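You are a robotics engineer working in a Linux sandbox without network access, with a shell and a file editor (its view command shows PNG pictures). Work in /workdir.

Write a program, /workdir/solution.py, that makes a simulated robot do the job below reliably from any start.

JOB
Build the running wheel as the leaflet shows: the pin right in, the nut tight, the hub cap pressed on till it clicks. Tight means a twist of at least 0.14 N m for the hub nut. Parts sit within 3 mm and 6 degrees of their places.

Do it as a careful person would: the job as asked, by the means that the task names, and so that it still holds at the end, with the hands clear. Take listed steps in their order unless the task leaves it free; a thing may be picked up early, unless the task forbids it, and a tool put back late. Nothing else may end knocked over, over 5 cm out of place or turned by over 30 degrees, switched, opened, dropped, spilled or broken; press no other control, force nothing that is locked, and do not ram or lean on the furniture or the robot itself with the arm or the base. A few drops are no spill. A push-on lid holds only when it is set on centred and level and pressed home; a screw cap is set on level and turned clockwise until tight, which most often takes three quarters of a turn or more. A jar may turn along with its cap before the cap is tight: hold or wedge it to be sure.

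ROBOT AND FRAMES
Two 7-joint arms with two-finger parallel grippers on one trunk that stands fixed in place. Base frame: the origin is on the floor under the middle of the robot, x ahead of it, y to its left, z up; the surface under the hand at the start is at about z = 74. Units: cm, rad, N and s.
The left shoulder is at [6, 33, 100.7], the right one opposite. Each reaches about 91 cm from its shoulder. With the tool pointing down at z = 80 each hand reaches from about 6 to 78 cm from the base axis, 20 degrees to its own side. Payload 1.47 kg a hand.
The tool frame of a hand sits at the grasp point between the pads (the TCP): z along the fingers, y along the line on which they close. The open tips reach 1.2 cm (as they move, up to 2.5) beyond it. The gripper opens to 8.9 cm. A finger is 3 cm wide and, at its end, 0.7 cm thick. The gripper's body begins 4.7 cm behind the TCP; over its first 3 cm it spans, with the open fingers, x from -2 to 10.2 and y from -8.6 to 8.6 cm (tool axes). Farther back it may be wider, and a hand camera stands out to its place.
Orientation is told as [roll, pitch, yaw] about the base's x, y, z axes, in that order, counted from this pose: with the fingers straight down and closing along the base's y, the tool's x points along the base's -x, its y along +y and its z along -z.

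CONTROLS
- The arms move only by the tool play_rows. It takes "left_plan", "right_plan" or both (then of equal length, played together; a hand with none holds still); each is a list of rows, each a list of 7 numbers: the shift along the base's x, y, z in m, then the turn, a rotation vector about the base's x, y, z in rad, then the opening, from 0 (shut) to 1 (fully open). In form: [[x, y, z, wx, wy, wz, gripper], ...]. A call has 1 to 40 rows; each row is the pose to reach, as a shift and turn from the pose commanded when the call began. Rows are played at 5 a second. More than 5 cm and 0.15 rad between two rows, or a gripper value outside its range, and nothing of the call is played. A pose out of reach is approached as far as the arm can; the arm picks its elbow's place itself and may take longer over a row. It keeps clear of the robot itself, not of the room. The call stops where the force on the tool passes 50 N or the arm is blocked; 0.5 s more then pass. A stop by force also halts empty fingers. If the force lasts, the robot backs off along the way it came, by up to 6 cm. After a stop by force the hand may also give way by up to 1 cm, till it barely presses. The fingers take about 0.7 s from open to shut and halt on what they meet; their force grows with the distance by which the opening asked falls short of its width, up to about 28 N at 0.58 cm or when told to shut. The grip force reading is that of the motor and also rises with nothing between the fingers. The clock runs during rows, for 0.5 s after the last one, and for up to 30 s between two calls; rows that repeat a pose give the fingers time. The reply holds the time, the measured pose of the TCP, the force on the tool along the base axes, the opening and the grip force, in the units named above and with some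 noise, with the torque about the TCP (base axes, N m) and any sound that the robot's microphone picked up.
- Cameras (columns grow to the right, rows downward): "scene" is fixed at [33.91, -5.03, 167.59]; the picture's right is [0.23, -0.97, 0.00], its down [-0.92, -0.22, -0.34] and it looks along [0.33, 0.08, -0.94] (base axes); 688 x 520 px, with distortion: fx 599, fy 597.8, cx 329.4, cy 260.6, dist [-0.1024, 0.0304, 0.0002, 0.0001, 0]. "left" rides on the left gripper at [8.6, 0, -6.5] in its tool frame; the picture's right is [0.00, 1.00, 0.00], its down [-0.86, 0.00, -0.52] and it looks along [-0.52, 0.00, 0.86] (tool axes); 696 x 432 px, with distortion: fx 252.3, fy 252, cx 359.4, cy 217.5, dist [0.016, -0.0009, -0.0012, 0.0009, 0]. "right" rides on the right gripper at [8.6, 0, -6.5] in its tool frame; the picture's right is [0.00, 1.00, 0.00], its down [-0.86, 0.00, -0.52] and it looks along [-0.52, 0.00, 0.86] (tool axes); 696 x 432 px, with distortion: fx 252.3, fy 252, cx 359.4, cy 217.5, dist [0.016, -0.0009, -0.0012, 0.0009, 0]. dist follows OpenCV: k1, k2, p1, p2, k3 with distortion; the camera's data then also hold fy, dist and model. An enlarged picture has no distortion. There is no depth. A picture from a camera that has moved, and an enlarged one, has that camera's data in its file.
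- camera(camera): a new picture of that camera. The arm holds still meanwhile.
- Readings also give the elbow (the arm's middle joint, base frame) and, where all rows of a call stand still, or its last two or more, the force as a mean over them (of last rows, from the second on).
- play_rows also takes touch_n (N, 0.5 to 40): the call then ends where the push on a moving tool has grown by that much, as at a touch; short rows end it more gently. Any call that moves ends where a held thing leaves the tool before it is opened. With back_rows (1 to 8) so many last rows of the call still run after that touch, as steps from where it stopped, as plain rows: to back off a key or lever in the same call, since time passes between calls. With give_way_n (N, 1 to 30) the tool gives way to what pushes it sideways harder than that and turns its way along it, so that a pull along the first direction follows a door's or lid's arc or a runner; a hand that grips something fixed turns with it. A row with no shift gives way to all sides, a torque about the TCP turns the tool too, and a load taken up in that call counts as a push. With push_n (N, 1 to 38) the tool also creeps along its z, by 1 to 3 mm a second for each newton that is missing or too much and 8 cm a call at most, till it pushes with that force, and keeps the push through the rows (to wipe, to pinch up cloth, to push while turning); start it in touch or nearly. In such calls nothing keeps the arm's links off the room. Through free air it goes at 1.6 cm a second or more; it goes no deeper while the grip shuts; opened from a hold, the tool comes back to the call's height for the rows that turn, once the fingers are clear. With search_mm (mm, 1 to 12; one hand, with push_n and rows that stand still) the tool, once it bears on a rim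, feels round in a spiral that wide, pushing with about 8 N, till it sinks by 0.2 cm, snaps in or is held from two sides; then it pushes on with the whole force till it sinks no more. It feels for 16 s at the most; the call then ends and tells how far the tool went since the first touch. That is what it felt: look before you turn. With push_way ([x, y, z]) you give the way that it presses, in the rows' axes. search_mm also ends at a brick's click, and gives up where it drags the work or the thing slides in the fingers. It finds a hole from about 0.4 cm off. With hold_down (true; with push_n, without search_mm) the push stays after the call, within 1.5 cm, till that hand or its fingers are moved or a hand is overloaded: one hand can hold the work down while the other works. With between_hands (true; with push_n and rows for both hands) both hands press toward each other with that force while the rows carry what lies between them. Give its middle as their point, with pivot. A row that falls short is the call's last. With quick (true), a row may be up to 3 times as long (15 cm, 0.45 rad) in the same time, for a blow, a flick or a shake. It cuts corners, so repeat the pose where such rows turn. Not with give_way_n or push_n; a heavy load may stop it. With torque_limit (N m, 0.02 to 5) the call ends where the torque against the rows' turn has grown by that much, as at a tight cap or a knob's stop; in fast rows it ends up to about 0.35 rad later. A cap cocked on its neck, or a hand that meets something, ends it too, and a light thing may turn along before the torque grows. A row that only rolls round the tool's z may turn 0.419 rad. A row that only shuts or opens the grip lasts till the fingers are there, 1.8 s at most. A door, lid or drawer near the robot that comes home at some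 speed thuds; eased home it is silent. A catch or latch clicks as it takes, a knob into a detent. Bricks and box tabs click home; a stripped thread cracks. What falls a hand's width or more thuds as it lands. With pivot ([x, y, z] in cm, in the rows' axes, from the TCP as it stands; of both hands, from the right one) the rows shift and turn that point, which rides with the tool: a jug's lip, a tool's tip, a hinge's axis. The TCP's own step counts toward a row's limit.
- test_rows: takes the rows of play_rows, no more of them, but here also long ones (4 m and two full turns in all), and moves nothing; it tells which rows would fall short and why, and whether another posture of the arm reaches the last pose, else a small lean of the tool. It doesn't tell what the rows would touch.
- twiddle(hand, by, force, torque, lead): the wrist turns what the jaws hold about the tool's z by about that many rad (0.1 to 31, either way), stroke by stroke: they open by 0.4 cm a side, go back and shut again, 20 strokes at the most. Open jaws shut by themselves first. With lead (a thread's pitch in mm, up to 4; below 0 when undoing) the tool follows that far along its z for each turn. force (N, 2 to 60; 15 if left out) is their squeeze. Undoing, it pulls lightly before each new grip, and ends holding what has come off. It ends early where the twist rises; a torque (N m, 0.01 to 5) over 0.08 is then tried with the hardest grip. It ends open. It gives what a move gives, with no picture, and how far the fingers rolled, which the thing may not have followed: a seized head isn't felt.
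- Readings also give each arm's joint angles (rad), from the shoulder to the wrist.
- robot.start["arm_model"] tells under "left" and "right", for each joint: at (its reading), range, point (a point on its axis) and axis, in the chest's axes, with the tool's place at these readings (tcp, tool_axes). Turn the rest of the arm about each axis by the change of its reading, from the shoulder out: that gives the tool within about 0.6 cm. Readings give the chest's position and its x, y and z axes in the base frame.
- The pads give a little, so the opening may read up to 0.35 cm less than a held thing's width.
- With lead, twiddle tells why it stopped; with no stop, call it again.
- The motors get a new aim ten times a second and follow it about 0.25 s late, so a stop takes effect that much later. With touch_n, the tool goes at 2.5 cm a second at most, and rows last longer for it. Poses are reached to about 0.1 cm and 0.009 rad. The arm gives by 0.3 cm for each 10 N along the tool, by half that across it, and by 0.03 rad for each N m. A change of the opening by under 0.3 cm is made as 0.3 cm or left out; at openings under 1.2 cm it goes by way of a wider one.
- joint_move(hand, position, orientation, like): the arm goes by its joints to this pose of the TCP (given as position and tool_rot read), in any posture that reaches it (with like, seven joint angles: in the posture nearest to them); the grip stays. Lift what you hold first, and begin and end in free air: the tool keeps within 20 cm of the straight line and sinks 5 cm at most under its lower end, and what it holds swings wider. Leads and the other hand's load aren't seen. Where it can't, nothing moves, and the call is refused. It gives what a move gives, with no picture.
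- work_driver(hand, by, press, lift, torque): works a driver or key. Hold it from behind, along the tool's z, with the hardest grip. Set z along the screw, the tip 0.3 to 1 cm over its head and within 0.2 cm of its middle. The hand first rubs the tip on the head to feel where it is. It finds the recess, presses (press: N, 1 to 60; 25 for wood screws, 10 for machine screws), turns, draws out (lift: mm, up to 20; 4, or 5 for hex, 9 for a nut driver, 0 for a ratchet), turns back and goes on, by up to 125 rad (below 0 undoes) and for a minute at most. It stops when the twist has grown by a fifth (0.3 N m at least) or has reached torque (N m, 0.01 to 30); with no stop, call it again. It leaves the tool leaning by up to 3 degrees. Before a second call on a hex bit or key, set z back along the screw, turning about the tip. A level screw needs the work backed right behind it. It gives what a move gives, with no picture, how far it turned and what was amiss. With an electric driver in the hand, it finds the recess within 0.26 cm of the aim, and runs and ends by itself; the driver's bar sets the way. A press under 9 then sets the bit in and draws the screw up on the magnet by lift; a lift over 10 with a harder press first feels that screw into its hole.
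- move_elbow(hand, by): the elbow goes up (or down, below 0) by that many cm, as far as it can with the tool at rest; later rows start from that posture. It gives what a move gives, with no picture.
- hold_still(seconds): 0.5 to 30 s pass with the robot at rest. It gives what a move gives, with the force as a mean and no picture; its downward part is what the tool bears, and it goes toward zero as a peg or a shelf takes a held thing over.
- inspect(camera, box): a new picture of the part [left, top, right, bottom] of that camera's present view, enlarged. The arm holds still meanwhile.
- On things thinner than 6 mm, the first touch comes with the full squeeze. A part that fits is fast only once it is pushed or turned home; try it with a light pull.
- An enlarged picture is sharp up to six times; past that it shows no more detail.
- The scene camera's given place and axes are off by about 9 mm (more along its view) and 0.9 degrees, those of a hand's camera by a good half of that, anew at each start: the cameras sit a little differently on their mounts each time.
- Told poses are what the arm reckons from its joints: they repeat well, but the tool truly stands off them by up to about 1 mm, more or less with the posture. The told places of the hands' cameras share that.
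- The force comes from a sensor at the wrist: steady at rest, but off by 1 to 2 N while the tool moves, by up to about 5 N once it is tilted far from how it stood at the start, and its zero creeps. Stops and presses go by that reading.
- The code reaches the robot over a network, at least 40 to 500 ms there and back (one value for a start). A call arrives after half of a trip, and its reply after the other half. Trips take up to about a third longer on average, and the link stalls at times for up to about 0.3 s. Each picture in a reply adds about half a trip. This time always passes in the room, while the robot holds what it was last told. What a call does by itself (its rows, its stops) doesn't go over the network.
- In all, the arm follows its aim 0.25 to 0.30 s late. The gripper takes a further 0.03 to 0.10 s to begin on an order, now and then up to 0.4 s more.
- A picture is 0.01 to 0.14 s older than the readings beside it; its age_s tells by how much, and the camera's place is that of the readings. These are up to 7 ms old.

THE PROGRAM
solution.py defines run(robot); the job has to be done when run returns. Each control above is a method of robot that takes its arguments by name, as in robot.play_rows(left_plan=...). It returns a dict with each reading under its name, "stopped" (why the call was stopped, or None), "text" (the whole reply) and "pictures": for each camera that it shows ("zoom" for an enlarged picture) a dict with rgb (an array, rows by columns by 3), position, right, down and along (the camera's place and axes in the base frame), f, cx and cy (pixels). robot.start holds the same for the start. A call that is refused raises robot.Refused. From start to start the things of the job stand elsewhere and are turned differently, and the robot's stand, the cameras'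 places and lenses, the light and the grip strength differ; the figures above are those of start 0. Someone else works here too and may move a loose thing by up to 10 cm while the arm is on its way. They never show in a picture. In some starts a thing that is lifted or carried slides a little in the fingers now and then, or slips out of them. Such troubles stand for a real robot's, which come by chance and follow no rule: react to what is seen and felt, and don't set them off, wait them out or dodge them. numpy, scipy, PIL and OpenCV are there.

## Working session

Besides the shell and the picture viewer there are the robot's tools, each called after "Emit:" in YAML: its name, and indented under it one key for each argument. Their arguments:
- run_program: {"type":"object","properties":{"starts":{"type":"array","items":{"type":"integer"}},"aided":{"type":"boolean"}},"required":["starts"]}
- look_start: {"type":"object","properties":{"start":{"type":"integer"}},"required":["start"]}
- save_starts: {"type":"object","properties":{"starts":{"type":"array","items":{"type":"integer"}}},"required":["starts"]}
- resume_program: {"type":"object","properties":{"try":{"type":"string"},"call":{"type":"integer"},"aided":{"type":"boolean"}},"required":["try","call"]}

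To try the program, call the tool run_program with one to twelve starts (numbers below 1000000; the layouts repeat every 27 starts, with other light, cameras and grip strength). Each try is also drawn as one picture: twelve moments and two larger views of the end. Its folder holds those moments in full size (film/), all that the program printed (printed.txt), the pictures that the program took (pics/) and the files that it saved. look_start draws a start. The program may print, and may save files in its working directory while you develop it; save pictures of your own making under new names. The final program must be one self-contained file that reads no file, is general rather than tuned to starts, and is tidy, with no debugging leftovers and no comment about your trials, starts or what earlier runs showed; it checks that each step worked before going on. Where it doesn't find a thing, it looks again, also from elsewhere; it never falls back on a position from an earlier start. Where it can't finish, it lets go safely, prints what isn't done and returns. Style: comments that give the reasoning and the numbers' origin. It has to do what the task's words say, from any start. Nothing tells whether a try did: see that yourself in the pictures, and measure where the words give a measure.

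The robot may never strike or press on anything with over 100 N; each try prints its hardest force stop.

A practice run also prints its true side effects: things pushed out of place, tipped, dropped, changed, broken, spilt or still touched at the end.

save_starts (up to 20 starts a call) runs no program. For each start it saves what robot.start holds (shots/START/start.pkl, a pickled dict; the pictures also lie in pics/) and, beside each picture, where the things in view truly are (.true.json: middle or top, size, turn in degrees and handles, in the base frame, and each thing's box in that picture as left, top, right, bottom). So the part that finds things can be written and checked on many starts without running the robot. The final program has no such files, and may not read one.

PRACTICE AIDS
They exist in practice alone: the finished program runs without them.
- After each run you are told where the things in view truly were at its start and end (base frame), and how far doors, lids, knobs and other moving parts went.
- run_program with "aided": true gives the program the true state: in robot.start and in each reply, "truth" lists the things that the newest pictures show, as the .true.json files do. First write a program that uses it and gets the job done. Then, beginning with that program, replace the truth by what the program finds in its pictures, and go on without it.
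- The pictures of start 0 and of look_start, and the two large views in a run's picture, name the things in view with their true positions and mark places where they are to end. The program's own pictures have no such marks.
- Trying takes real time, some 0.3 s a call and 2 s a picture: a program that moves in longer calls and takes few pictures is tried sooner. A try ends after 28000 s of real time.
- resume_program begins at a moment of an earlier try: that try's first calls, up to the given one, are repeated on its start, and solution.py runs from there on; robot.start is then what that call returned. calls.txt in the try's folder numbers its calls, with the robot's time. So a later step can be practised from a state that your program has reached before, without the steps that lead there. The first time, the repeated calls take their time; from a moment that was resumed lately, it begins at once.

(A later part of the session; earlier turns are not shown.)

```bash
cd /workdir; cat src/60_run*; cat src/30_arm*
```

```text
# ---------------------------------------------------------------- the job

def leaflet(b):
    """The leaflet's steps: what is to be done, how its part gets there, and how it is brought home and checked."""
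    rings = [("the %s on the axle" % shape.name, functools.partial(b.slide_on, shape), b.push_home)
             for shape in (WASHER, SPACER, BEARING, DRUM, BEARING, WASHER)]
    return [("the upright in the foot", b.raise_upright, lambda: None), ("the pin right in", b.insert_pin, b.push_pin),
            *rings, ("the nut tight", b.start_nut, b.tighten), ("the hub cap clicked on", b.set_cap, b.press_cap)]


def attempt(b, step):
    """Try a step up to six times. If it fails twice running, part and stand are found and gripped anew."""
    for count in range(6):
        try:
            return step()
        except (Trouble, b.robot.Refused) as trouble:
            dbg('TROUBLE', trouble)  #DBG
            reason = str(trouble)
        with contextlib.suppress(Trouble, b.robot.Refused):
            b.recover()
            if count % 2 and b.right.load is not None:
                b.set_down(b.right)
                b.let_go()
    raise Trouble(reason)


def run(robot):
    robot = Counted(robot)  #DBG
    b = Builder(robot)
    work(b)  #DBG
def work(b, first=0):  #DBG
    steps = leaflet(b)

    def next_step():
        _, bring, finish = steps[0]
        if len(b.joined) + len(steps) < 12:     # the wheel has eleven parts, and this one is not on yet
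            bring()
        finish()

    try:
        del steps[:first]  #DBG
        if not first:  #DBG
          attempt(b, b.survey)  #DBG2
        while steps:
            attempt(b, next_step)
            del steps[0]
            save(b, 's%d' % (10 - len(steps)))  #DBG
            if len(steps) == DBG.get('stop'): break  #DBG
    except Trouble as trouble:
        print("Stopped: %s. Not done: %s." % (trouble, "; ".join(step[0] for step in steps)))
    finally:
        for action in b.recover, lambda: b.right.load and b.set_down(b.right), lambda: b.park(b.right), b.let_go:
            with contextlib.suppress(Trouble, b.robot.Refused):
                action()


# ---------------------------------------------------------------- one arm and its camera

OPEN = 8.88          # cm, the full opening
ELBOW_LIMIT = -34.4  # till the wall's place is known, the right elbow keeps beside its shoulder
CAMERA_AT = np.array([8.6, 0.0, -6.5])                       # as built, in the tool frame
CAMERA_AXES = np.stack([Y, unit([-0.856, 0, -0.517]), unit([-0.517, 0, 0.856])], 1)


def finger_outline(side):
    """Edges of one fully open finger against the room, in the tool frame (measured in hand pictures).
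    They run clockwise in the picture, so that their normals point from the black finger to the room."""
    edges = [([1.6, 5.07, -0.37], [1.6, 5.07, 0.63], 15), ([1.4, 4.92, 1.18], [1.4, 4.67, 1.18], 6),
             ([0.9, 4.42, 1.13], [-0.9, 4.42, 1.13], 20), ([-1.47, 4.42, 0.43], [-1.47, 4.42, -2.2], 30)]
    return np.concatenate([segment(*(np.array([a, b]) * [1, side, 1])[::-side], n) for a, b, n in edges])


class Arm:
    def __init__(self, robot, side):
        self.robot, self.side = robot, side
        self.mirror = 1 if side == "right" else -1
        model, chest = robot.start["arm_model"][side], np.array(robot.start["chest axes"]).T
        origin = np.array(robot.start["chest position"])
        self.zero, self.limits = np.array(model["at"]), np.array(model["range"])
        self.points = np.array(model["point"]) @ chest.T + origin
        self.axes = unit(np.array(model["axis"]) @ chest.T)
        self.tool = (chest @ model["tcp"] + origin,
                     Rotation.from_matrix(chest @ np.array(model["tool_axes"]).T).as_matrix())
        self.lens = robot.start["pictures"][side]
        self.lens = View(self.lens, np.zeros(3), np.eye(3))
        self.camera_at, self.camera_axes = CAMERA_AT, CAMERA_AXES
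        self.both = [self]      # every reply tells of both arms
        self.elbow_limit = ELBOW_LIMIT if side == "right" else -99      # the least y for the elbow
        self.clicks = 0         # how many the microphone has picked up during this arm's moves
        self.read(robot.start)
        self.grip = self.opening
        self.load = None        # what the fingers hold, in the tool frame

    def read(self, reply):
        for arm in self.both:
            side = arm.side
            arm.p = np.array(reply[side + "_position"], float)
            arm.R = Rotation.from_euler("xyz", reply[side + "_tool_rot"]).as_matrix() @ DOWN
            arm.q = np.array(reply[side + "_joint angles"], float)
            arm.opening = reply[side + "_opening"]
            arm.force = np.array(reply.get(side + "_mean force", reply[side + "_wrist_force"]), float)
        self.clicks += len(re.findall("heard:.*(snap|click)", reply.get("text", "")))
        self.at_rest = False
        dbg_reply(self, reply)  #DBG
        return reply

    def hand(self):
        return hand_shape(round(10 * self.opening))[0].at(self.p, self.R)

    def fingers(self):
        return Thing("fingers", self.hand().solids[:4], p=self.p, R=self.R)

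    def held(self):
        return self.load.carried(self.p, self.R)

    def skin(self, opening=None):
        """Points on the hand and on what it holds, in the tool frame."""
        points = hand_shape(round(10 * (self.opening if opening is None else opening)))[1]
        return points if self.load is None else np.concatenate([points, self.load.skin(0.8)])

    # Kinematics, from the arm model.

    def forward(self, q):
        R, t, points, axes = np.eye(3), np.zeros(3), [], []
        for point, axis, change in zip(self.points, self.axes, q - self.zero):
            points.append(R @ point + t)
            axes.append(R @ axis)
            step = rotation(axis * change)
            R, t = R @ step, t + R @ (point - step @ point)
        return R @ self.tool[0] + t, R @ self.tool[1], np.array(points), np.array(axes)

    def solve(self, p, R, q):
        """Joint angles for a pose, found from the guess q, with the elbow up and off the wall; None if out of reach."""
        q = np.array(q, float)
        for k in range(60):
            here, turned, points, axes = self.forward(q)
            error = np.r_[(p - here) / 30, rotvec(R @ turned.T)]
            J = np.vstack([np.cross(axes, here - points).T / 30, axes.T])
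            inverse = J.T @ np.linalg.inv(J @ J.T + 1e-4 * np.eye(6))
            free = np.eye(7) - inverse @ J      # the swing of the elbow, which leaves the tool where it is
            step = inverse @ error - 0.7 * q[2] * free[2] * (k < 45)
            inward = np.r_[np.cross(axes[:3], points[3] - points[:3])[:, 1], np.zeros(4)]
            past = self.elbow_limit - points[3, 1]
            step += free @ inward * max(past - inward @ step, 0) / (inward @ free @ inward + 0.1)
            q = np.clip(q + step * min(1, 0.4 / (np.abs(step).max() + 1e-9)),
                        self.limits[:, 0] + 0.08, self.limits[:, 1] - 0.08)
            if np.abs(step).max() < 2e-3 and norm(error) < 1e-3:
                break
        # An elbow straighter than 0.6 rad leaves no reach in hand for small corrections.
        return q if norm(error) < 2e-3 and q[3] > 0.6 and past < 0.3 else None

    def posture(self, p, R):
        """An elbow-up posture for a pose, with the wrist joint above the line of the tool."""
        flange = p - 24.7 * R[:, 2] - self.points[0]
        bearing = self.mirror * np.arctan2(flange[1], flange[0])
        best = None
        wrists = ((0, 1.1), (-1.2, 0.8), (1.2, 0.8), (-2.2, 1.2), (2.2, 1.2))
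        for fifth, sixth in wrists if R[2, 2] > -0.9 else wrists[:1]:
            q = np.array([bearing, 0.5, 0, 1.7, fifth, sixth, 0])
            _, turned, _, axes = self.forward(q)
            q[6] = rotvec(R @ (swing(turned[:, 2], R[:, 2]) @ turned).T) @ R[:, 2] * (axes[6] @ turned[:, 2])
            q = self.solve(p, R, q)
            if q is not None:
                cost = abs(q[2]) + 0.2 * abs(q[4]) + 2 * max(0, -q[5] - 0.3) + max(0, abs(q[6]) - 2.7)
                if best is None or cost < best[0]:
                    best = cost, q
        return None if best is None or best[0] > 1.2 else best[1]

    # Moves.

    def play(self, rows, **options):
        return self.read(self.robot.play_rows(**{self.side + "_plan": rows}, **options))

    def row(self, shift=np.zeros(3), spin=np.zeros(3)):
        return [*map(float, shift / 100), *map(float, spin), float(np.clip(self.grip / OPEN, 0, 1))]

    def move(self, p, R=None, step=3.5, rest=0, **options):
        """Straight to a pose, `step` cm a row, then `rest` rows of standing still."""
        while True:
            shift, spin = np.array(p) - self.p, rotvec((self.R if R is None else R) @ self.R.T)
            n = int(max(1, np.ceil(norm(shift) / step), np.ceil(norm(spin) / 0.13)))
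            rows = [self.row(shift * k / n, spin * k / n) for k in range(1, n + 1)] + [self.row(shift, spin)] * rest
            reply = self.play(rows[:40], **options)
            if reply["stopped"] or n <= 40:
                return reply

    def settle(self, p, R=None, within=0.04, tries=3, **options):
        """Move, then correct the millimetre of play in the joints by the readings."""
        for _ in range(tries):
            reply = self.move(p, R, **options)
            if reply["stopped"] or norm(self.p - p) < within:
                break
        return reply

    def jaws(self, opening, rows=1):
        self.grip = opening
        return self.play([self.row()] * rows)

    def shift(self, way, step=3.5, rest=0, **options):
        """Move by this much from the pose last asked for, so that no play is taken up sideways."""
        n = int(np.ceil(norm(way) / step))
        return self.play([self.row(way * min(k + 1, n) / n) for k in range(n + rest)], **options)

    def joints_to(self, p, R, q):
        orientation = Rotation.from_matrix(R @ DOWN).as_euler("xyz")
        return self.read(self.robot.joint_move(hand=self.side, position=list(map(float, p)),
                                               orientation=list(map(float, orientation)), like=list(map(float, q))))

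    def feel(self, seconds=0.5):
        self.read(self.robot.hold_still(seconds=seconds))
        self.at_rest = True
        return self.force

    # Pictures. Their pose comes from the tool's readings and the calibrated mount.

    def eye(self, p=None, R=None):
        p, R = (self.p, self.R) if p is None else (p, R)
        return p + R @ self.camera_at, R @ self.camera_axes

    def enlarge(self, box):
        if not self.at_rest:
            self.feel()     # the arm creeps a few tenths of a millimetre just after a move
        picture = self.robot.inspect(camera=self.side, box=[int(b) for b in box])["pictures"]["zoom"]
        view = View(picture, *self.eye())
        view.screens = [self.fingers()] + ([] if self.load is None else [self.held()])
        dbg_view(self, view)  #DBG
        return view

    def zoom(self, point, size):
        """An enlarged picture, `size` cm high at that point; six times is the most that stays sharp."""
        self.lens.C, self.lens.R = self.eye()
        whole = np.array(self.lens.rgb.shape[1::-1])
        half = whole / 2 * np.clip(size * self.lens.scale(point) / whole[1], 1 / 6, 0.95)
        middle = np.clip(self.lens.pixel(point), half, whole - half)
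        return self.enlarge(np.r_[middle - half, middle + half])

    def calibrate(self):
        """The camera sits up to about a centimetre off its nominal mount. The open fingers are the one
        thing in view whose place in the tool frame is known, so the mount is fitted to their edges."""
        views = [self.enlarge(box) for box in ([130, 240, 310, 432], [410, 240, 590, 432])]
        for view in views:
            view.C, view.R = np.zeros(3), np.eye(3)

        def edges(view, p, R):
            return p + (finger_outline(1 if view is views[1] else -1) - CAMERA_AT) @ CAMERA_AXES @ R.T

        (p, R), share = locate(views, edges, (np.zeros(3), np.eye(3)), [0.8] * 3 + [0.4] * 3, sweep=[2, 2, 2],
                               reaches=(14, 8, 5, 3), image=lambda view: view.tones.max(2))
        if share > 0.85:
            self.camera_axes = CAMERA_AXES @ R.T
            self.camera_at = CAMERA_AT - self.camera_axes @ p
        dbg(self.side, 'cal', self.camera_at - CAMERA_AT, np.degrees(rotvec(self.camera_axes @ CAMERA_AXES.T)), share)  #DBG
        return share > 0.85
```

```bash
cd /workdir; cat src/35_bench*
```

```text
# ---------------------------------------------------------------- the bench: what lies where, and moving among it

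SIGHT = turn(Y, -20) @ Z    # the line of sight in the tool frame: that far off its z, the fingers are out of the picture


def clearance(points, obstacles):
    return min(obstacle.distance(points).min() for obstacle in obstacles)


class Bench:
    """The two arms, and what they have seen of the table."""

    def __init__(self, robot):
        self.robot = robot
        self.right, self.left = Arm(robot, "right"), Arm(robot, "left")
        self.right.both = self.left.both = [self.right, self.left]
        self.board = None
        self.fixed = [TABLE]
        self.things = []        # what lies loose, each where it was last seen
        self.holding = 0        # the force with which the left hand holds the upright down, if it does
        self.stand = None
        self.joined = []        # what has been put together, told in the stand's frame

    @property
    def stand(self):
        """The frame of foot and upright, once they are joined. The left arm gives a few millimetres under a
        push, and while it holds the upright, the stand goes with it."""
        stand, hand = self.measured
        return stand.at(stand.p + (self.left.p - hand) * [1, 1, 0]) if self.holding else stand

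    @stand.setter
    def stand(self, stand):
        self.measured = stand, self.left.p

    def obstacles(self, arm, *but):
        other = self.left if arm is self.right else self.right
        return ([thing for thing in self.fixed + self.things if thing not in but] + self.built()
                + [other.hand()] + ([] if other.load is None else [other.held()]))

    def built(self):
        return [part.carried(self.stand.p, self.stand.R) for part in self.joined]

    def neighbours(self, thing):
        """What may hide some of a loose thing."""
        return [other for other in self.things + self.built() if other is not thing and other.distance(thing.p) < 10]

    def lying(self, name):
        return [thing for thing in self.things if thing.name == name]

    def update(self, old, new=None):
        self.things = [thing for thing in self.things if thing is not old] + [new] * (new is not None)
        return new

    def rest_pose(self, arm):
        """High over the near part of the table, out of the other arm's way."""
        return np.array([42.0, -20, 103] if arm is self.right else [40.0, 42, 103]), FAR

    def go(self, arm, p, R):
        """Through free air to a pose, by the joints. The way is checked for hand and load, and if it is
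        tight it is bent upward, or led by way of the arm's rest pose."""
        p, obstacles, skin = np.array(p, float), self.obstacles(arm), arm.skin()

        def room(q):
            place, axes, joints, _ = arm.forward(q)
            return min(clearance(place + skin @ axes.T, obstacles), joints[3, 1] - arm.elbow_limit + 3)

        goal = (p, R, arm.posture(p, R))
        if goal[2] is None:
            raise NoWay("the %s arm does not reach %s" % (arm.side, np.round(p)))
        margin = min(2.0, room(arm.q) - 0.1, room(goal[2]) - 0.1)
        up, over, rest = [(*pose, arm.posture(*pose)) for pose in (
            (arm.p + 8 * Z - 4 * X, arm.R), (p + 8 * Z - 4 * X, R), self.rest_pose(arm))]
        for stops in [], [up], [over], [up, over], [rest], [up, rest], [rest, over], [up, rest, over]:
            joints = [arm.q] + [stop[2] for stop in stops + [goal]]
            if any(q is None for q in joints) or not all(
                    room(q) > margin for a, b in zip(joints, joints[1:])
                    for q in np.linspace(a, b, 3 + int(14 * np.abs(b - a).max()))[1:]):
                continue
            dbg('go', arm.side, p, len(stops), margin)  #DBG
            try:
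                for stop in stops + [goal]:
                    reply = arm.joints_to(*stop)
                    if reply["stopped"]:
                        raise Trouble("the %s arm was stopped on its way: %s" % (arm.side, reply["stopped"]))
                return
            except self.robot.Refused:
                dbg('refused', sys.exc_info()[1])  #DBG
                continue
        raise NoWay("no free way for the %s arm to %s" % (arm.side, np.round(p)))

    def park(self, arm):
        if norm(arm.p - self.rest_pose(arm)[0]) > 1:
            self.go(arm, *self.rest_pose(arm))

    def let_go(self):
        if self.holding:
            self.stand, self.holding = self.stand, 0
            self.left.jaws(6, 2)
            self.left.move(self.left.p + 6 * Z)
            self.left.move(self.left.p + [-2, 6, 4])
            self.park(self.left)

    def use(self, arm):
        """Make way for an arm: the other one goes to rest, unless it is steadying the upright."""
        if arm is self.left:
            self.park(self.right)
            self.let_go()
        elif not self.holding:
            self.park(self.left)

    def nearer(self, point):
        """The arm for a place: the right one, which does the fitting, as far out as it reaches with ease."""
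        right, left = (norm((point - arm.points[0])[:2]) for arm in (self.right, self.left))
        return self.right if right < max(72, left) else self.left

    def peer(self, arm, point, size, distance, turns, but=None):
        """A picture of a point, `size` cm high there, with the first of these tool axes that is free and in
        reach and has a clear view."""
        obstacles, screens = self.obstacles(arm), self.obstacles(arm, but)
        for R in turns:
            way = R @ SIGHT
            p, sight = point - distance * way - R @ arm.camera_at, point - np.arange(size / 2, distance, 0.5)[:, None] * way
            if (clearance(p + arm.skin() @ R.T, obstacles) > 2.5 and clearance(sight, screens) > 0.7
                    and arm.posture(p, R) is not None):
                with contextlib.suppress(NoWay):
                    self.go(arm, p, R)
                    return arm.zoom(point, size)
        raise NoWay("the %s arm finds no place from which to see %s" % (arm.side, np.round(point)))

    def look(self, arm, point, size, distance, lean=30, unlike=None, but=None):
        """Peer down at the table, with the tool leaning by about `lean`, or else so as to see the point
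        some 30 degrees from the view `unlike`."""
        def cost(R):
            forward, sideways = np.degrees(np.arcsin(R[:, 2] @ outward[:, :2]))
            miss = forward - lean if unlike is None else angle(R @ SIGHT, point - unlike.C) - 32
            return abs(miss) + 0.4 * abs(sideways) + 0.3 * angle(R @ SIGHT, -Z)

        self.use(arm)
        outward = turn(Z, heading(point - arm.points[0]))
        turns = [outward @ turn(Y, -forward) @ turn(X, sideways) @ FAR
                 for forward in range(0, 51, 10) for sideways in (0, -15, 15, -30, 30)]
        return self.peer(arm, point, size, distance, sorted(turns, key=cost), but)

    # Finding things.

    def overview(self, arm, lean=20):
        """The near and the far half of the table on this arm's side, each 32 by 51 cm."""
        y = -16 if arm is self.right else 26
        return [self.look(arm, np.array([x, y, TABLE_Z + 4]), 30, 33, lean) for x in (47, 72)]

    def scene_views(self):
        """The fixed camera's picture in enlarged quarters; it places things to a centimetre or two."""
        views, (rows, columns) = [], self.robot.start["pictures"]["scene"]["rgb"].shape[:2]
        for left, top in itertools.product((0, 0.45), repeat=2):
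            box = np.array([left, top, left + 0.55, top + 0.55]) * [columns, rows, columns, rows]
            picture = self.robot.inspect(camera="scene", box=[int(b) for b in box])["pictures"]["zoom"]
            views.append(View(picture, np.array(picture["position"]),
                              np.stack([picture["right"], picture["down"], picture["along"]], 1)))
        return views

    def sightings(self, views, shape):
        """Rough poses of a part in these views, likeliest first, leaving out what is known to be something else."""
        big = PATCH[shape.name][0] > 20
        seen = [patch for group in ([views] if big else [[view] for view in views]) for patch in patches(group, shape.name)]
        taken, found = self.fixed[3:] + self.things + self.built(), []
        for _, p, way in sorted(seen, key=lambda patch: patch[0]):
            if big or clearance(p + Tube(0.5, (0, 3)).skin(0.3), taken + found) > 0:
                found.append(rough_pose(shape, p, way))
        return found

    def survey(self):
        """Calibrate both cameras, find the board, and note roughly where each part lies."""
        for arm, y in (self.right, -10), (self.left, 25):
            # The arms begin with their elbows out, close to the wall; this posture has them upright.
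            for x in 45, 40, 50:
                p = np.array([x, y, 100.0])
                arm.joints_to(p, DOWN, arm.posture(p, DOWN))
                if arm.opening < OPEN - 0.1:
                    arm.jaws(OPEN)
                if arm.calibrate():
                    break
            else:
                raise Trouble("the %s camera does not show its own fingers clearly" % arm.side)
        for lean in 20, 35, 10:
            views = self.overview(self.left, lean) + self.overview(self.right, lean)
            for _, p, way in patches(views, "board"):
                guess = BOARD.at(p, frame(way * np.sign(way[1]), Z))
                board, share = guess.fit(views, [1, 1, 0, 0, 0, 2], reaches=(16, 9, 5, 3))
                dbg('board', board.p, board.R[:, 0], share)  #DBG
                if share > 0.2:
                    self.board = board
                    self.right.elbow_limit = board.p[1] + WALL + 13.3      # the forearm bulges 11 cm past the elbow
                    self.fixed += [board] + [thing.carried(board.p, board.R) for thing in [FIXTURES] + KEEP_OUT]
                    for shape in DRUM, FOOT, UPRIGHT, PIN, NUT, WASHER, WASHER, BEARING, BEARING, CAP, SPACER:
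                        self.things += self.sightings(views, shape)[:1]
                    dbg_things(self.things)  #DBG
                    return self.true_up(self.right)
        raise Trouble("the work board was not found")

    def true_up(self, arm):
        """The fingers pin the camera down only near themselves; it may still be turned by half a degree about
        them. That shows as a small part seeming to shift while the camera comes straight toward it."""
        for guess in self.lying("washer") + self.lying("bearing"):
            views = [self.look(arm, guess.p, 7, distance, 20, but=guess) for distance in (42, 17)]
            thing, share = guess.fit(views[1:], [1, 1, 1, 0, 0, 0], sweep=[1.2, 1.2, 0])
            thing = self.settled(thing)
            (far, share), (near, share2) = (thing.fit([view], [1, 1, 0, 0, 0, 0], sweep=[0.6, 0.6, 0]) for view in views)
            lever = views[1].C - views[0].C
            spin = np.cross(lever, near.p - far.p) / (lever @ lever)
            dbg('true_up', far.p, near.p, share, share2, np.degrees(spin @ arm.R))  #DBG
            if min(share, share2) > 0.7 and norm(spin) < 0.035 and norm(lever) < 28:
                change, tips = rotation(spin @ arm.R), 0.8 * Z
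                arm.camera_at, arm.camera_axes = tips + change @ (arm.camera_at - tips), change @ arm.camera_axes
                return

    def examine(self, arm, guess):
        """Look closely at a thing from two sides and fit its pose. None if it is not there."""
        middle, size, distance = close_up(guess)
        views, rays = [], []
        for _ in range(2):
            views.append(self.look(arm, middle, size, distance, unlike=views[0] if views else None, but=guess))
            near = [p for _, p, _ in patches(views[-1:], guess.name) if size < 20 and norm((p - middle)[:2]) < 3]
            if near:
                middle = min(near, key=lambda p: norm(p - middle))
                rays.append((views[-1].C, unit(middle - views[-1].C)))
        middle = crossing(rays) if len(rays) == 2 else middle
        thing, share = fit_loose(guess, middle, views, self.neighbours(guess))
        dbg_found('examine', thing, share)  #DBG
        return self.settled(thing) if share > SURE else None

    def settled(self, thing):
        """A thing that stands or lies level rests on one of a few surfaces, whose heights are known better
        than two pictures tell them."""
        if thing.R[2, 2] < 0 and thing.name in ("washer", "spacer", "bearing", "nut"):     # alike at both ends
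            thing = thing.at(thing.p, thing.R @ turn(X, 180))
        axis = thing.R[:, 2]
        level = min(Z, -Z, across(axis, Z) + 1e-9 * X, key=lambda way: angle(axis, way))
        if thing.name == "pin" or angle(axis, level) > 7:
            return thing
        thing = thing.at(thing.p, swing(axis, level) @ thing.R)
        on_peg = self.fixed[2].distance(thing.p) < 0.6 and thing.name in ("washer", "bearing")
        surfaces = TABLE_Z + np.array([0, BOARD_TOP, BOARD_TOP + (PEG_SHOULDER if on_peg else 1)])
        gap = min(surfaces + ROUNDING - thing.skin()[:, 2].min(), key=abs)
        return thing.at(thing.p + Z * gap * (abs(gap) < 0.4))

    def find(self, shape, arm=None):
        """A part's exact pose. If it is no longer where it was, the search widens."""
        def searches():
            for guess in self.lying(shape.name)[:1]:
                yield [guess]
                yield self.sightings([self.look(self.nearer(guess.p), guess.p, 30, 33, 20)], shape)
            for lean in 20, 40:
                yield self.sightings(self.overview(self.right, lean), shape)
                yield self.sightings(self.overview(self.left, lean), shape)
                self.park(self.left)
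                yield self.sightings(self.scene_views(), shape)

        for guesses in searches():
            for guess in guesses[:3]:
                self.update(guess, guess)
                try:
                    thing = self.examine(arm or self.nearer(guess.p), guess)
                except NoWay:
                    dbg('examine failed', sys.exc_info()[1])  #DBG
                    thing = None
                if self.update(guess, thing):
                    return thing
        raise Trouble("the %s was not found" % shape.name)
```

```bash
cd /workdir; cat src/40_handle*
```

```text
# ---------------------------------------------------------------- picking up and putting down

# A grip: what it costs, the tool's axes, the point between the pads, how far the fingertips reach past
# that point, and the width there.
Grip = collections.namedtuple("Grip", "cost R point depth width")

LEANS = np.arange(-25, 51)      # the camera and the hand's box allow these near the table
UPWARD = np.array([leaning(0, lean)[2] for lean in LEANS])      # which way is up at each, in the tool frame


def off_centre(yaw):
    """The cost of a heading: nothing where the wrist is in the middle of its range."""
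    return abs((yaw + 160) % 360 - 180) / 10


def squared(load):
    """A load, in the tool frame, once the pads have centred it and turned it square to themselves."""
    square = frame(Y, load.R[:, 2] * [1, 0, 1])
    return load.at(load.p * [1, 0, 1], square @ turn(Z, 180 * (load.R[1, 1] < 0)))


def fitting_grips(thing):
    """Grips from which a part can go straight to its place."""
    if thing.name == "upright":
        # 3 cm below the axle, leaning 10 degrees so that the hand's body clears the axle's tip.
        yield Grip(0, thing.R @ turn(Y, -10) @ LEVEL, thing.point(0, 0, 9.4), 0.15, 3.6)
    elif thing.name == "pin":
        # By the head, leaning back over it: at the socket the hand then keeps clear of upright and left hand.
        axis = thing.R[:, 2]
        level = frame(np.cross(axis, Z), -across(Z, axis))
        for lean, along, depth in itertools.product((26, 22), (0.3, 0, -0.3), (0.4, 0.25, 0.1, 0)):
            yield Grip(26 - lean - 10 * along - 40 * depth, level @ turn(Y, -lean),
                       thing.p - along * axis, depth, 1.6)
    elif angle(thing.R[:, 2], Z) < 30:
        # Along the axis, as deep as may be, but short of the face that a nut, cap or drum is to seat with.
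        height, width, deepest = {"washer": (0, 2.57, 0.5), "spacer": (0, 1.59, 0.5), "bearing": (0, 2.18, 0.6),
                                  "nut": (0, 2.9, 0.5), "cap": (0, 1.78, 0.4), "drum": (1, 3.34, 0.45)}[thing.name]
        for yaw, depth in itertools.product(range(-180, 180, 10), np.arange(deepest, 0.05, -0.13)):
            yield Grip(off_centre(yaw) + 60 * (deepest - depth), frame(-turn(Z, yaw) @ Y, -thing.R[:, 2]),
                       thing.point(0, 0, height), depth, width)


def moving_grips(thing):
    """Grips good enough to move a small part to a better place, standing it up on the way if need be."""
    if thing.name == "pin":
        axis = thing.R[:, 2]
        for side, along, lean in itertools.product((1, -1), (2.8, 3.6, 4.4, 5.2, 0), (0, 15)):
            for depth in (0.3, 0.2) if along else (0.5, 0.3):
                yaw = heading(side * axis)
                yield Grip(off_centre(yaw) + lean + 3 * abs(along - 2) - 40 * depth, leaning(yaw, lean),
                           thing.p - along * axis, depth, 0.6 if along else 1.6)
        return
    top, tube = thing.R[:, 2], thing.solids[0]
    if 30 < angle(top, Z) < 150:    # on its side, it has to be held past its middle
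        yaws, point, depths, needed = (heading(top), heading(-top)), thing.p, (0.55, 0.42, 0.3, 0.2, 0.12), 8
    else:
        point = thing.point(0, 0, tube.heights[int(top[2] > 0)])
        yaws, depths, needed = range(-180, 180, 20), (1, 0.75, 0.55, 0.4, 0.27), 16
    for yaw, lean in itertools.product(yaws, range(-35, 46, 5) if angle(top, Z) > 7 else range(0, 46, 9)):
        R = leaning(yaw, lean)
        # A leaning finger reaches deeper if the part is held nearer to its lower corner.
        for aside, depth in itertools.product((0, 0.35, 0.7)[:3 if lean else 1], depths):
            middle = point + np.sign(lean) * aside * R[:, 0]
            doubt = max(righting(thing.within(middle + depth * R[:, 2], R))[1], 28)
            yield Grip(off_centre(yaw) + 0.3 * abs(lean) + doubt ** 2 / 12 + 8 * aside + needed / depth,
                       R, middle, depth, 2 * tube.radii[0])


def righting(part):
    """The lean at which to let go of a round part, told from the fingertips, and the doubt that it will then
    stand. Up to a tilt of about 45 degrees it rocks onto its base, unless the finger's lower corner holds
    it so high that it bounces."""
    cosine, tube = np.clip(UPWARD @ part.R[:, 2], -1, 1), part.solids[0]
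    fall = (1.45 * np.abs(UPWARD[:, 0]) + UPWARD @ part.p
            - tube.radii[0] * np.sqrt(1 - cosine ** 2) + tube.heights[0] * np.abs(cosine))
    tilt = np.degrees(np.arccos(cosine))
    doubt = tilt + np.maximum(fall, 0) * np.where(tilt < 60, 60, 15)
    return LEANS[np.argmin(doubt)], doubt.min()


class Hands(Bench):
    def plan_grip(self, arm, thing, grips):
        """The cheapest grip that is free and in reach, as the tool's pose, the opening to come in with and
        the part's width; or None. Close quarters cost extra, since they leave less room for error."""
        obstacles = [other for other in self.obstacles(arm, thing) if other.distance(thing.p) < 30]
        options = [(grip.cost + extra, k, grip, gap, margin) for k, grip in enumerate(grips)
                   for extra, gap, margin in ((0, 1.4, 0.35), (25, 0.7, 0.12))]
        reached = {}

        def free(points):
            for k, other in enumerate(obstacles):
                if other.distance(points).min() < 0.06:
                    obstacles.insert(0, obstacles.pop(k))       # it is likely to block the next grip as well
                    return False
            return True

        @functools.cache
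        def widened(width, gap, margin):
            skin = np.concatenate([arm.skin(width), arm.skin(width + gap)])
            return skin + margin * np.sign(skin) * [1, 1, 0]

        for _, _, grip, gap, margin in sorted(options):
            p = grip.point + (grip.depth - fingertips(grip.width)) * grip.R[:, 2]
            key, back, skin = grip.R.round(3).tobytes(), 7 * grip.R[:, 2], widened(grip.width, gap, margin) @ grip.R.T
            if reached.get(key, True) and all(free(p - k * back + skin) for k in (0, 0.2, 0.5)):
                reached[key] = all(arm.posture(place, grip.R) is not None for place in (p, p - back))
                if reached[key]:
                    dbg('grip', thing.name, 'z', grip.R[:, 2], 'y', grip.R[:, 1], 'depth', grip.depth, 'gap', gap)  #DBG
                    return p, grip.R, grip.width + gap, grip.width
        return None

    def take(self, arm, thing, plan):
        """Grip a thing and lift it. It is looked at once more from just above: that takes out the arm's own
        error in this posture, and shows whether it still lies there."""
        p, R, opening, width = plan
        self.use(arm)
        arm.jaws(opening)
        self.go(arm, p - 7 * R[:, 2], R)
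        middle, size, _ = close_up(thing)
        view = arm.zoom(middle, 0.8 * size)
        seen, share = thing.fit([view], [0.4, 0.4, 0.02, 0, 0, 1.5], self.neighbours(thing), sweep=[0.5, 0.5, 0])
        dbg_found('above', seen, share)  #DBG
        if share < THERE:
            raise Trouble("the %s is not where it was" % thing.name)
        change = seen.R @ thing.R.T
        p, R = seen.p + change @ (p - thing.p), change @ R
        self.update(thing, seen)
        arm.move(p - 3.5 * R[:, 2], R)
        if arm.settle(p, R, 0.06, step=1, touch_n=8)["stopped"] and norm(arm.p - p) > 0.25:
            arm.move(p - 7 * R[:, 2], R)
            raise Trouble("the fingers met something on the way to the %s" % thing.name)
        arm.jaws(0, 2)
        if not -0.45 < arm.opening - width < 0.2:
            arm.jaws(opening)
            arm.move(p - 7 * R[:, 2], R)
            raise Trouble("the fingers did not close on the %s" % thing.name)
        self.update(seen)
        arm.load = squared(seen.within(arm.p, arm.R))
        arm.shift(1.5 * Z, 0.5)
        arm.shift(6.5 * Z, 2)
        self.check_load(arm)

    def check_load(self, arm, view=None):
        """See how the load sits in the fingers now. The pads fix it across them, but it may have slid along
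        them or turned about the line between them. One picture hardly tells how far away it is, so a slide
        is taken to be either downhill or along the fingers."""
        if arm.opening < 0.2:
            self.lost(arm)
        held, pads = arm.held(), arm.p + (fingertips(arm.opening) - 0.5) * arm.R[:, 2]
        # Where to aim, the picture's size, the longest slide looked for, and the slack at right angles to it.
        middle, size, longest, aside = {"upright": ((-2, 0, 7), 17, 5, 0.2), "pin": ((0, 0, -3), 9, 1.4, 0.1),
                                        "drum": ((0, 0, 1.6), 20, 1, 0.03)}.get(held.name, ((0, 0, 0), 4.5, 1.2, 0.02))
        view, fits = view or arm.zoom(held.point(*middle), size), []
        ways = [arm.R[:, 2]] * (angle(arm.R[:, 2], -Z) > 20) + [-Z]
        for tilt, way, slide in [(0, -Z, 0)] + list(itertools.product((0, 4, -4, 9, -9, 16, -16), ways, [longest / 2 + 0.4])):
            axes = frame(arm.R[:, 1], across(way, arm.R[:, 1]))
            start = held.within(pads, np.eye(3)).carried(pads + max(slide - 0.8, 0) * axes[:, 2], turn(arm.R[:, 1], tilt))
            seen, share = start.fit([view], [aside, 0.03, 0.1 + slide, 0.3, 4, 0.3], about=pads, axes=axes,
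                                    sweep=[0, 0, slide] if slide else None)
            # Unmoved is likelier, and a small part's tilt shows too little to be believed lightly.
            share += 0.05 * (not slide) - 0.05 / size * angle(seen.R[:, 2], held.R[:, 2])
            fits.append((seen.merit([view], share), share, seen))
            _, share, seen = max(fits, key=lambda fit: fit[0])
            if share > 0.8 and way[2] == -1:
                break
        dbg_load(arm, seen, share, len(fits))  #DBG
        if share < SURE:
            self.set_down(arm)
            raise Trouble("the %s sat badly in the fingers" % held.name)
        arm.load = seen.within(arm.p, arm.R)

    def lost(self, arm):
        """What has left the fingers is looked for first below them."""
        thing, arm.load = arm.held(), None
        place = close_up(thing)[0] * [1, 1, 0] + (TABLE_Z + PATCH[thing.name][2]) * Z
        self.things.insert(0, rough_pose(thing, place, unit(across(thing.R[:, 2], Z) + 1e-3 * X)))
        raise Trouble("the %s slipped out of the fingers" % thing.name)

    def free_spots(self, arm, radius):
        """Bare places on the table between the robot and the board, nearest to the right hand's work first."""
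        edge = self.board.point(-14.5, 0, 0)
        spots = [np.array([edge[0] - radius - gap, edge[1] + y, TABLE_Z])
                 for y in ((3, 6, 9, 12) if radius > 9 else (-14, -19, -9, -24, -4, 3)) for gap in (0.6, 3, 6)]
        return [spot for spot in spots
                if clearance(spot + Tube(radius + 0.3, (0.1, 4)).skin(0.5), self.things + self.fixed[1:] + self.built()) > 0]

    def set_down(self, arm):
        """Put the load down on a free spot: a round part as near upright as the hand can turn it, the pin level."""
        load = arm.load
        if load.name == "pin":
            lean = LEANS[np.argmin(np.abs(UPWARD @ load.R[:, 2] - 0.07))]      # its head is the thicker end
        elif load.name == "upright":
            lean = LEANS[np.argmin(UPWARD @ load.R[:, 0])]
        else:
            lean = righting(load.at(load.p - fingertips(arm.opening) * Z))[0]
        for spot, yaw in itertools.product(self.free_spots(arm, {"drum": 9.5, "upright": 8, "pin": 7.5}.get(load.name, 5)),
                                           (0, 40, -40, 90, -90, 140, -140, 180)):
            R = leaning(yaw, lean)
            skin = arm.skin() @ R.T
            p = spot - R @ close_up(load)[0] * [1, 1, 0] - Z * (skin[:, 2].min() - 0.05)
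            if (clearance(p + skin, self.obstacles(arm, TABLE)) > (0.3 if load.name == "drum" else 0.8)
                    and all(arm.posture(p + rise * Z, R) is not None for rise in (0, 7))):
                try:
                    self.go(arm, p + 7 * Z, R)
                except NoWay:
                    continue
                arm.move(p + 1.2 * Z, R)
                arm.move(p, R, step=0.25, touch_n=4)
                self.things.insert(0, arm.held())
                arm.load = None
                arm.jaws(arm.opening + 1.2, 4)
                arm.shift(7 * Z, 2)
                return
        raise Trouble("there is no free spot for the %s" % load.name)

    def relocate(self, thing):
        grips = list((fitting_grips if thing.name in ("drum", "upright") else moving_grips)(thing))
        first = self.nearer(thing.p)
        for arm in first, first, self.left if first is self.right else self.right:
            self.use(arm)
            plan = self.plan_grip(arm, thing, grips)
            if plan:
                self.take(arm, thing, plan)
                return self.set_down(arm)
            self.let_go()
        self.nudge(first, thing)

    def nudge(self, arm, thing):
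        """Shove a thing that no grip can get at 3 cm into the open, with the flat of the shut fingers."""
        self.use(arm)
        obstacles = [other for other in self.obstacles(arm, thing) if other.distance(thing.p) < 30]
        radius = close_up(thing)[1] / 2 if thing.name in ("drum", "upright") else thing.solids[0].radii[0]
        around, skin = circle(radius + 2, -0.4)[:, 0], arm.skin(0)

        def crowding(yaw):
            places = thing.p + np.array([1, 2, 3])[:, None, None] * (turn(Z, yaw) @ X) + around
            return sum(np.count_nonzero(other.distance(places) < 0) for other in obstacles)

        for yaw, rise in itertools.product(sorted(range(0, 360, 15), key=crowding), (-0.3, 0, 0.3)):
            way, R = turn(Z, yaw) @ X, leaning(min(yaw + 90, yaw - 90, key=off_centre), 0)
            p = thing.p - (radius + 1.1) * way + (rise + fingertips(0)) * Z     # a finger is 0.75 thick
            if (all(clearance(p + k * way + skin @ R.T, obstacles) > 0.1 for k in (0, 1, 2, 3.4))
                    and thing.distance(p + skin @ R.T).min() > 0.1 and arm.posture(p + 7 * Z, R) is not None):
                dbg('nudge', thing.name, yaw, rise)  #DBG
                arm.jaws(0)
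                self.go(arm, p + 7 * Z, R)
                arm.move(p + 1.8 * Z, R)
                if not arm.settle(p, R, 0.06, step=0.5, touch_n=5)["stopped"]:
                    arm.shift(3.4 * way, 0.2, touch_n=8)
                    self.update(thing, thing.at(thing.p + 3 * way))
                arm.shift(7 * Z, 2)
                arm.jaws(4)
                return
        raise Trouble("neither hand can get at the %s" % thing.name)

    def recover(self):
        """After a failed step: draw the hands back into free air, and note what has left the fingers."""
        for arm in [self.right] + [self.left] * (not self.holding):
            if arm.load is not None and arm.opening < 0.2:
                with contextlib.suppress(Trouble):
                    self.lost(arm)
            if clearance(arm.p + arm.skin() @ arm.R.T, self.obstacles(arm)) < 2:
                arm.shift(-6 * arm.R[:, 2] if arm.load is None or arm.R[2, 2] > -0.1 else 6 * Z, 1, touch_n=15)
        if self.left.load is not None:
            self.set_down(self.left)
```

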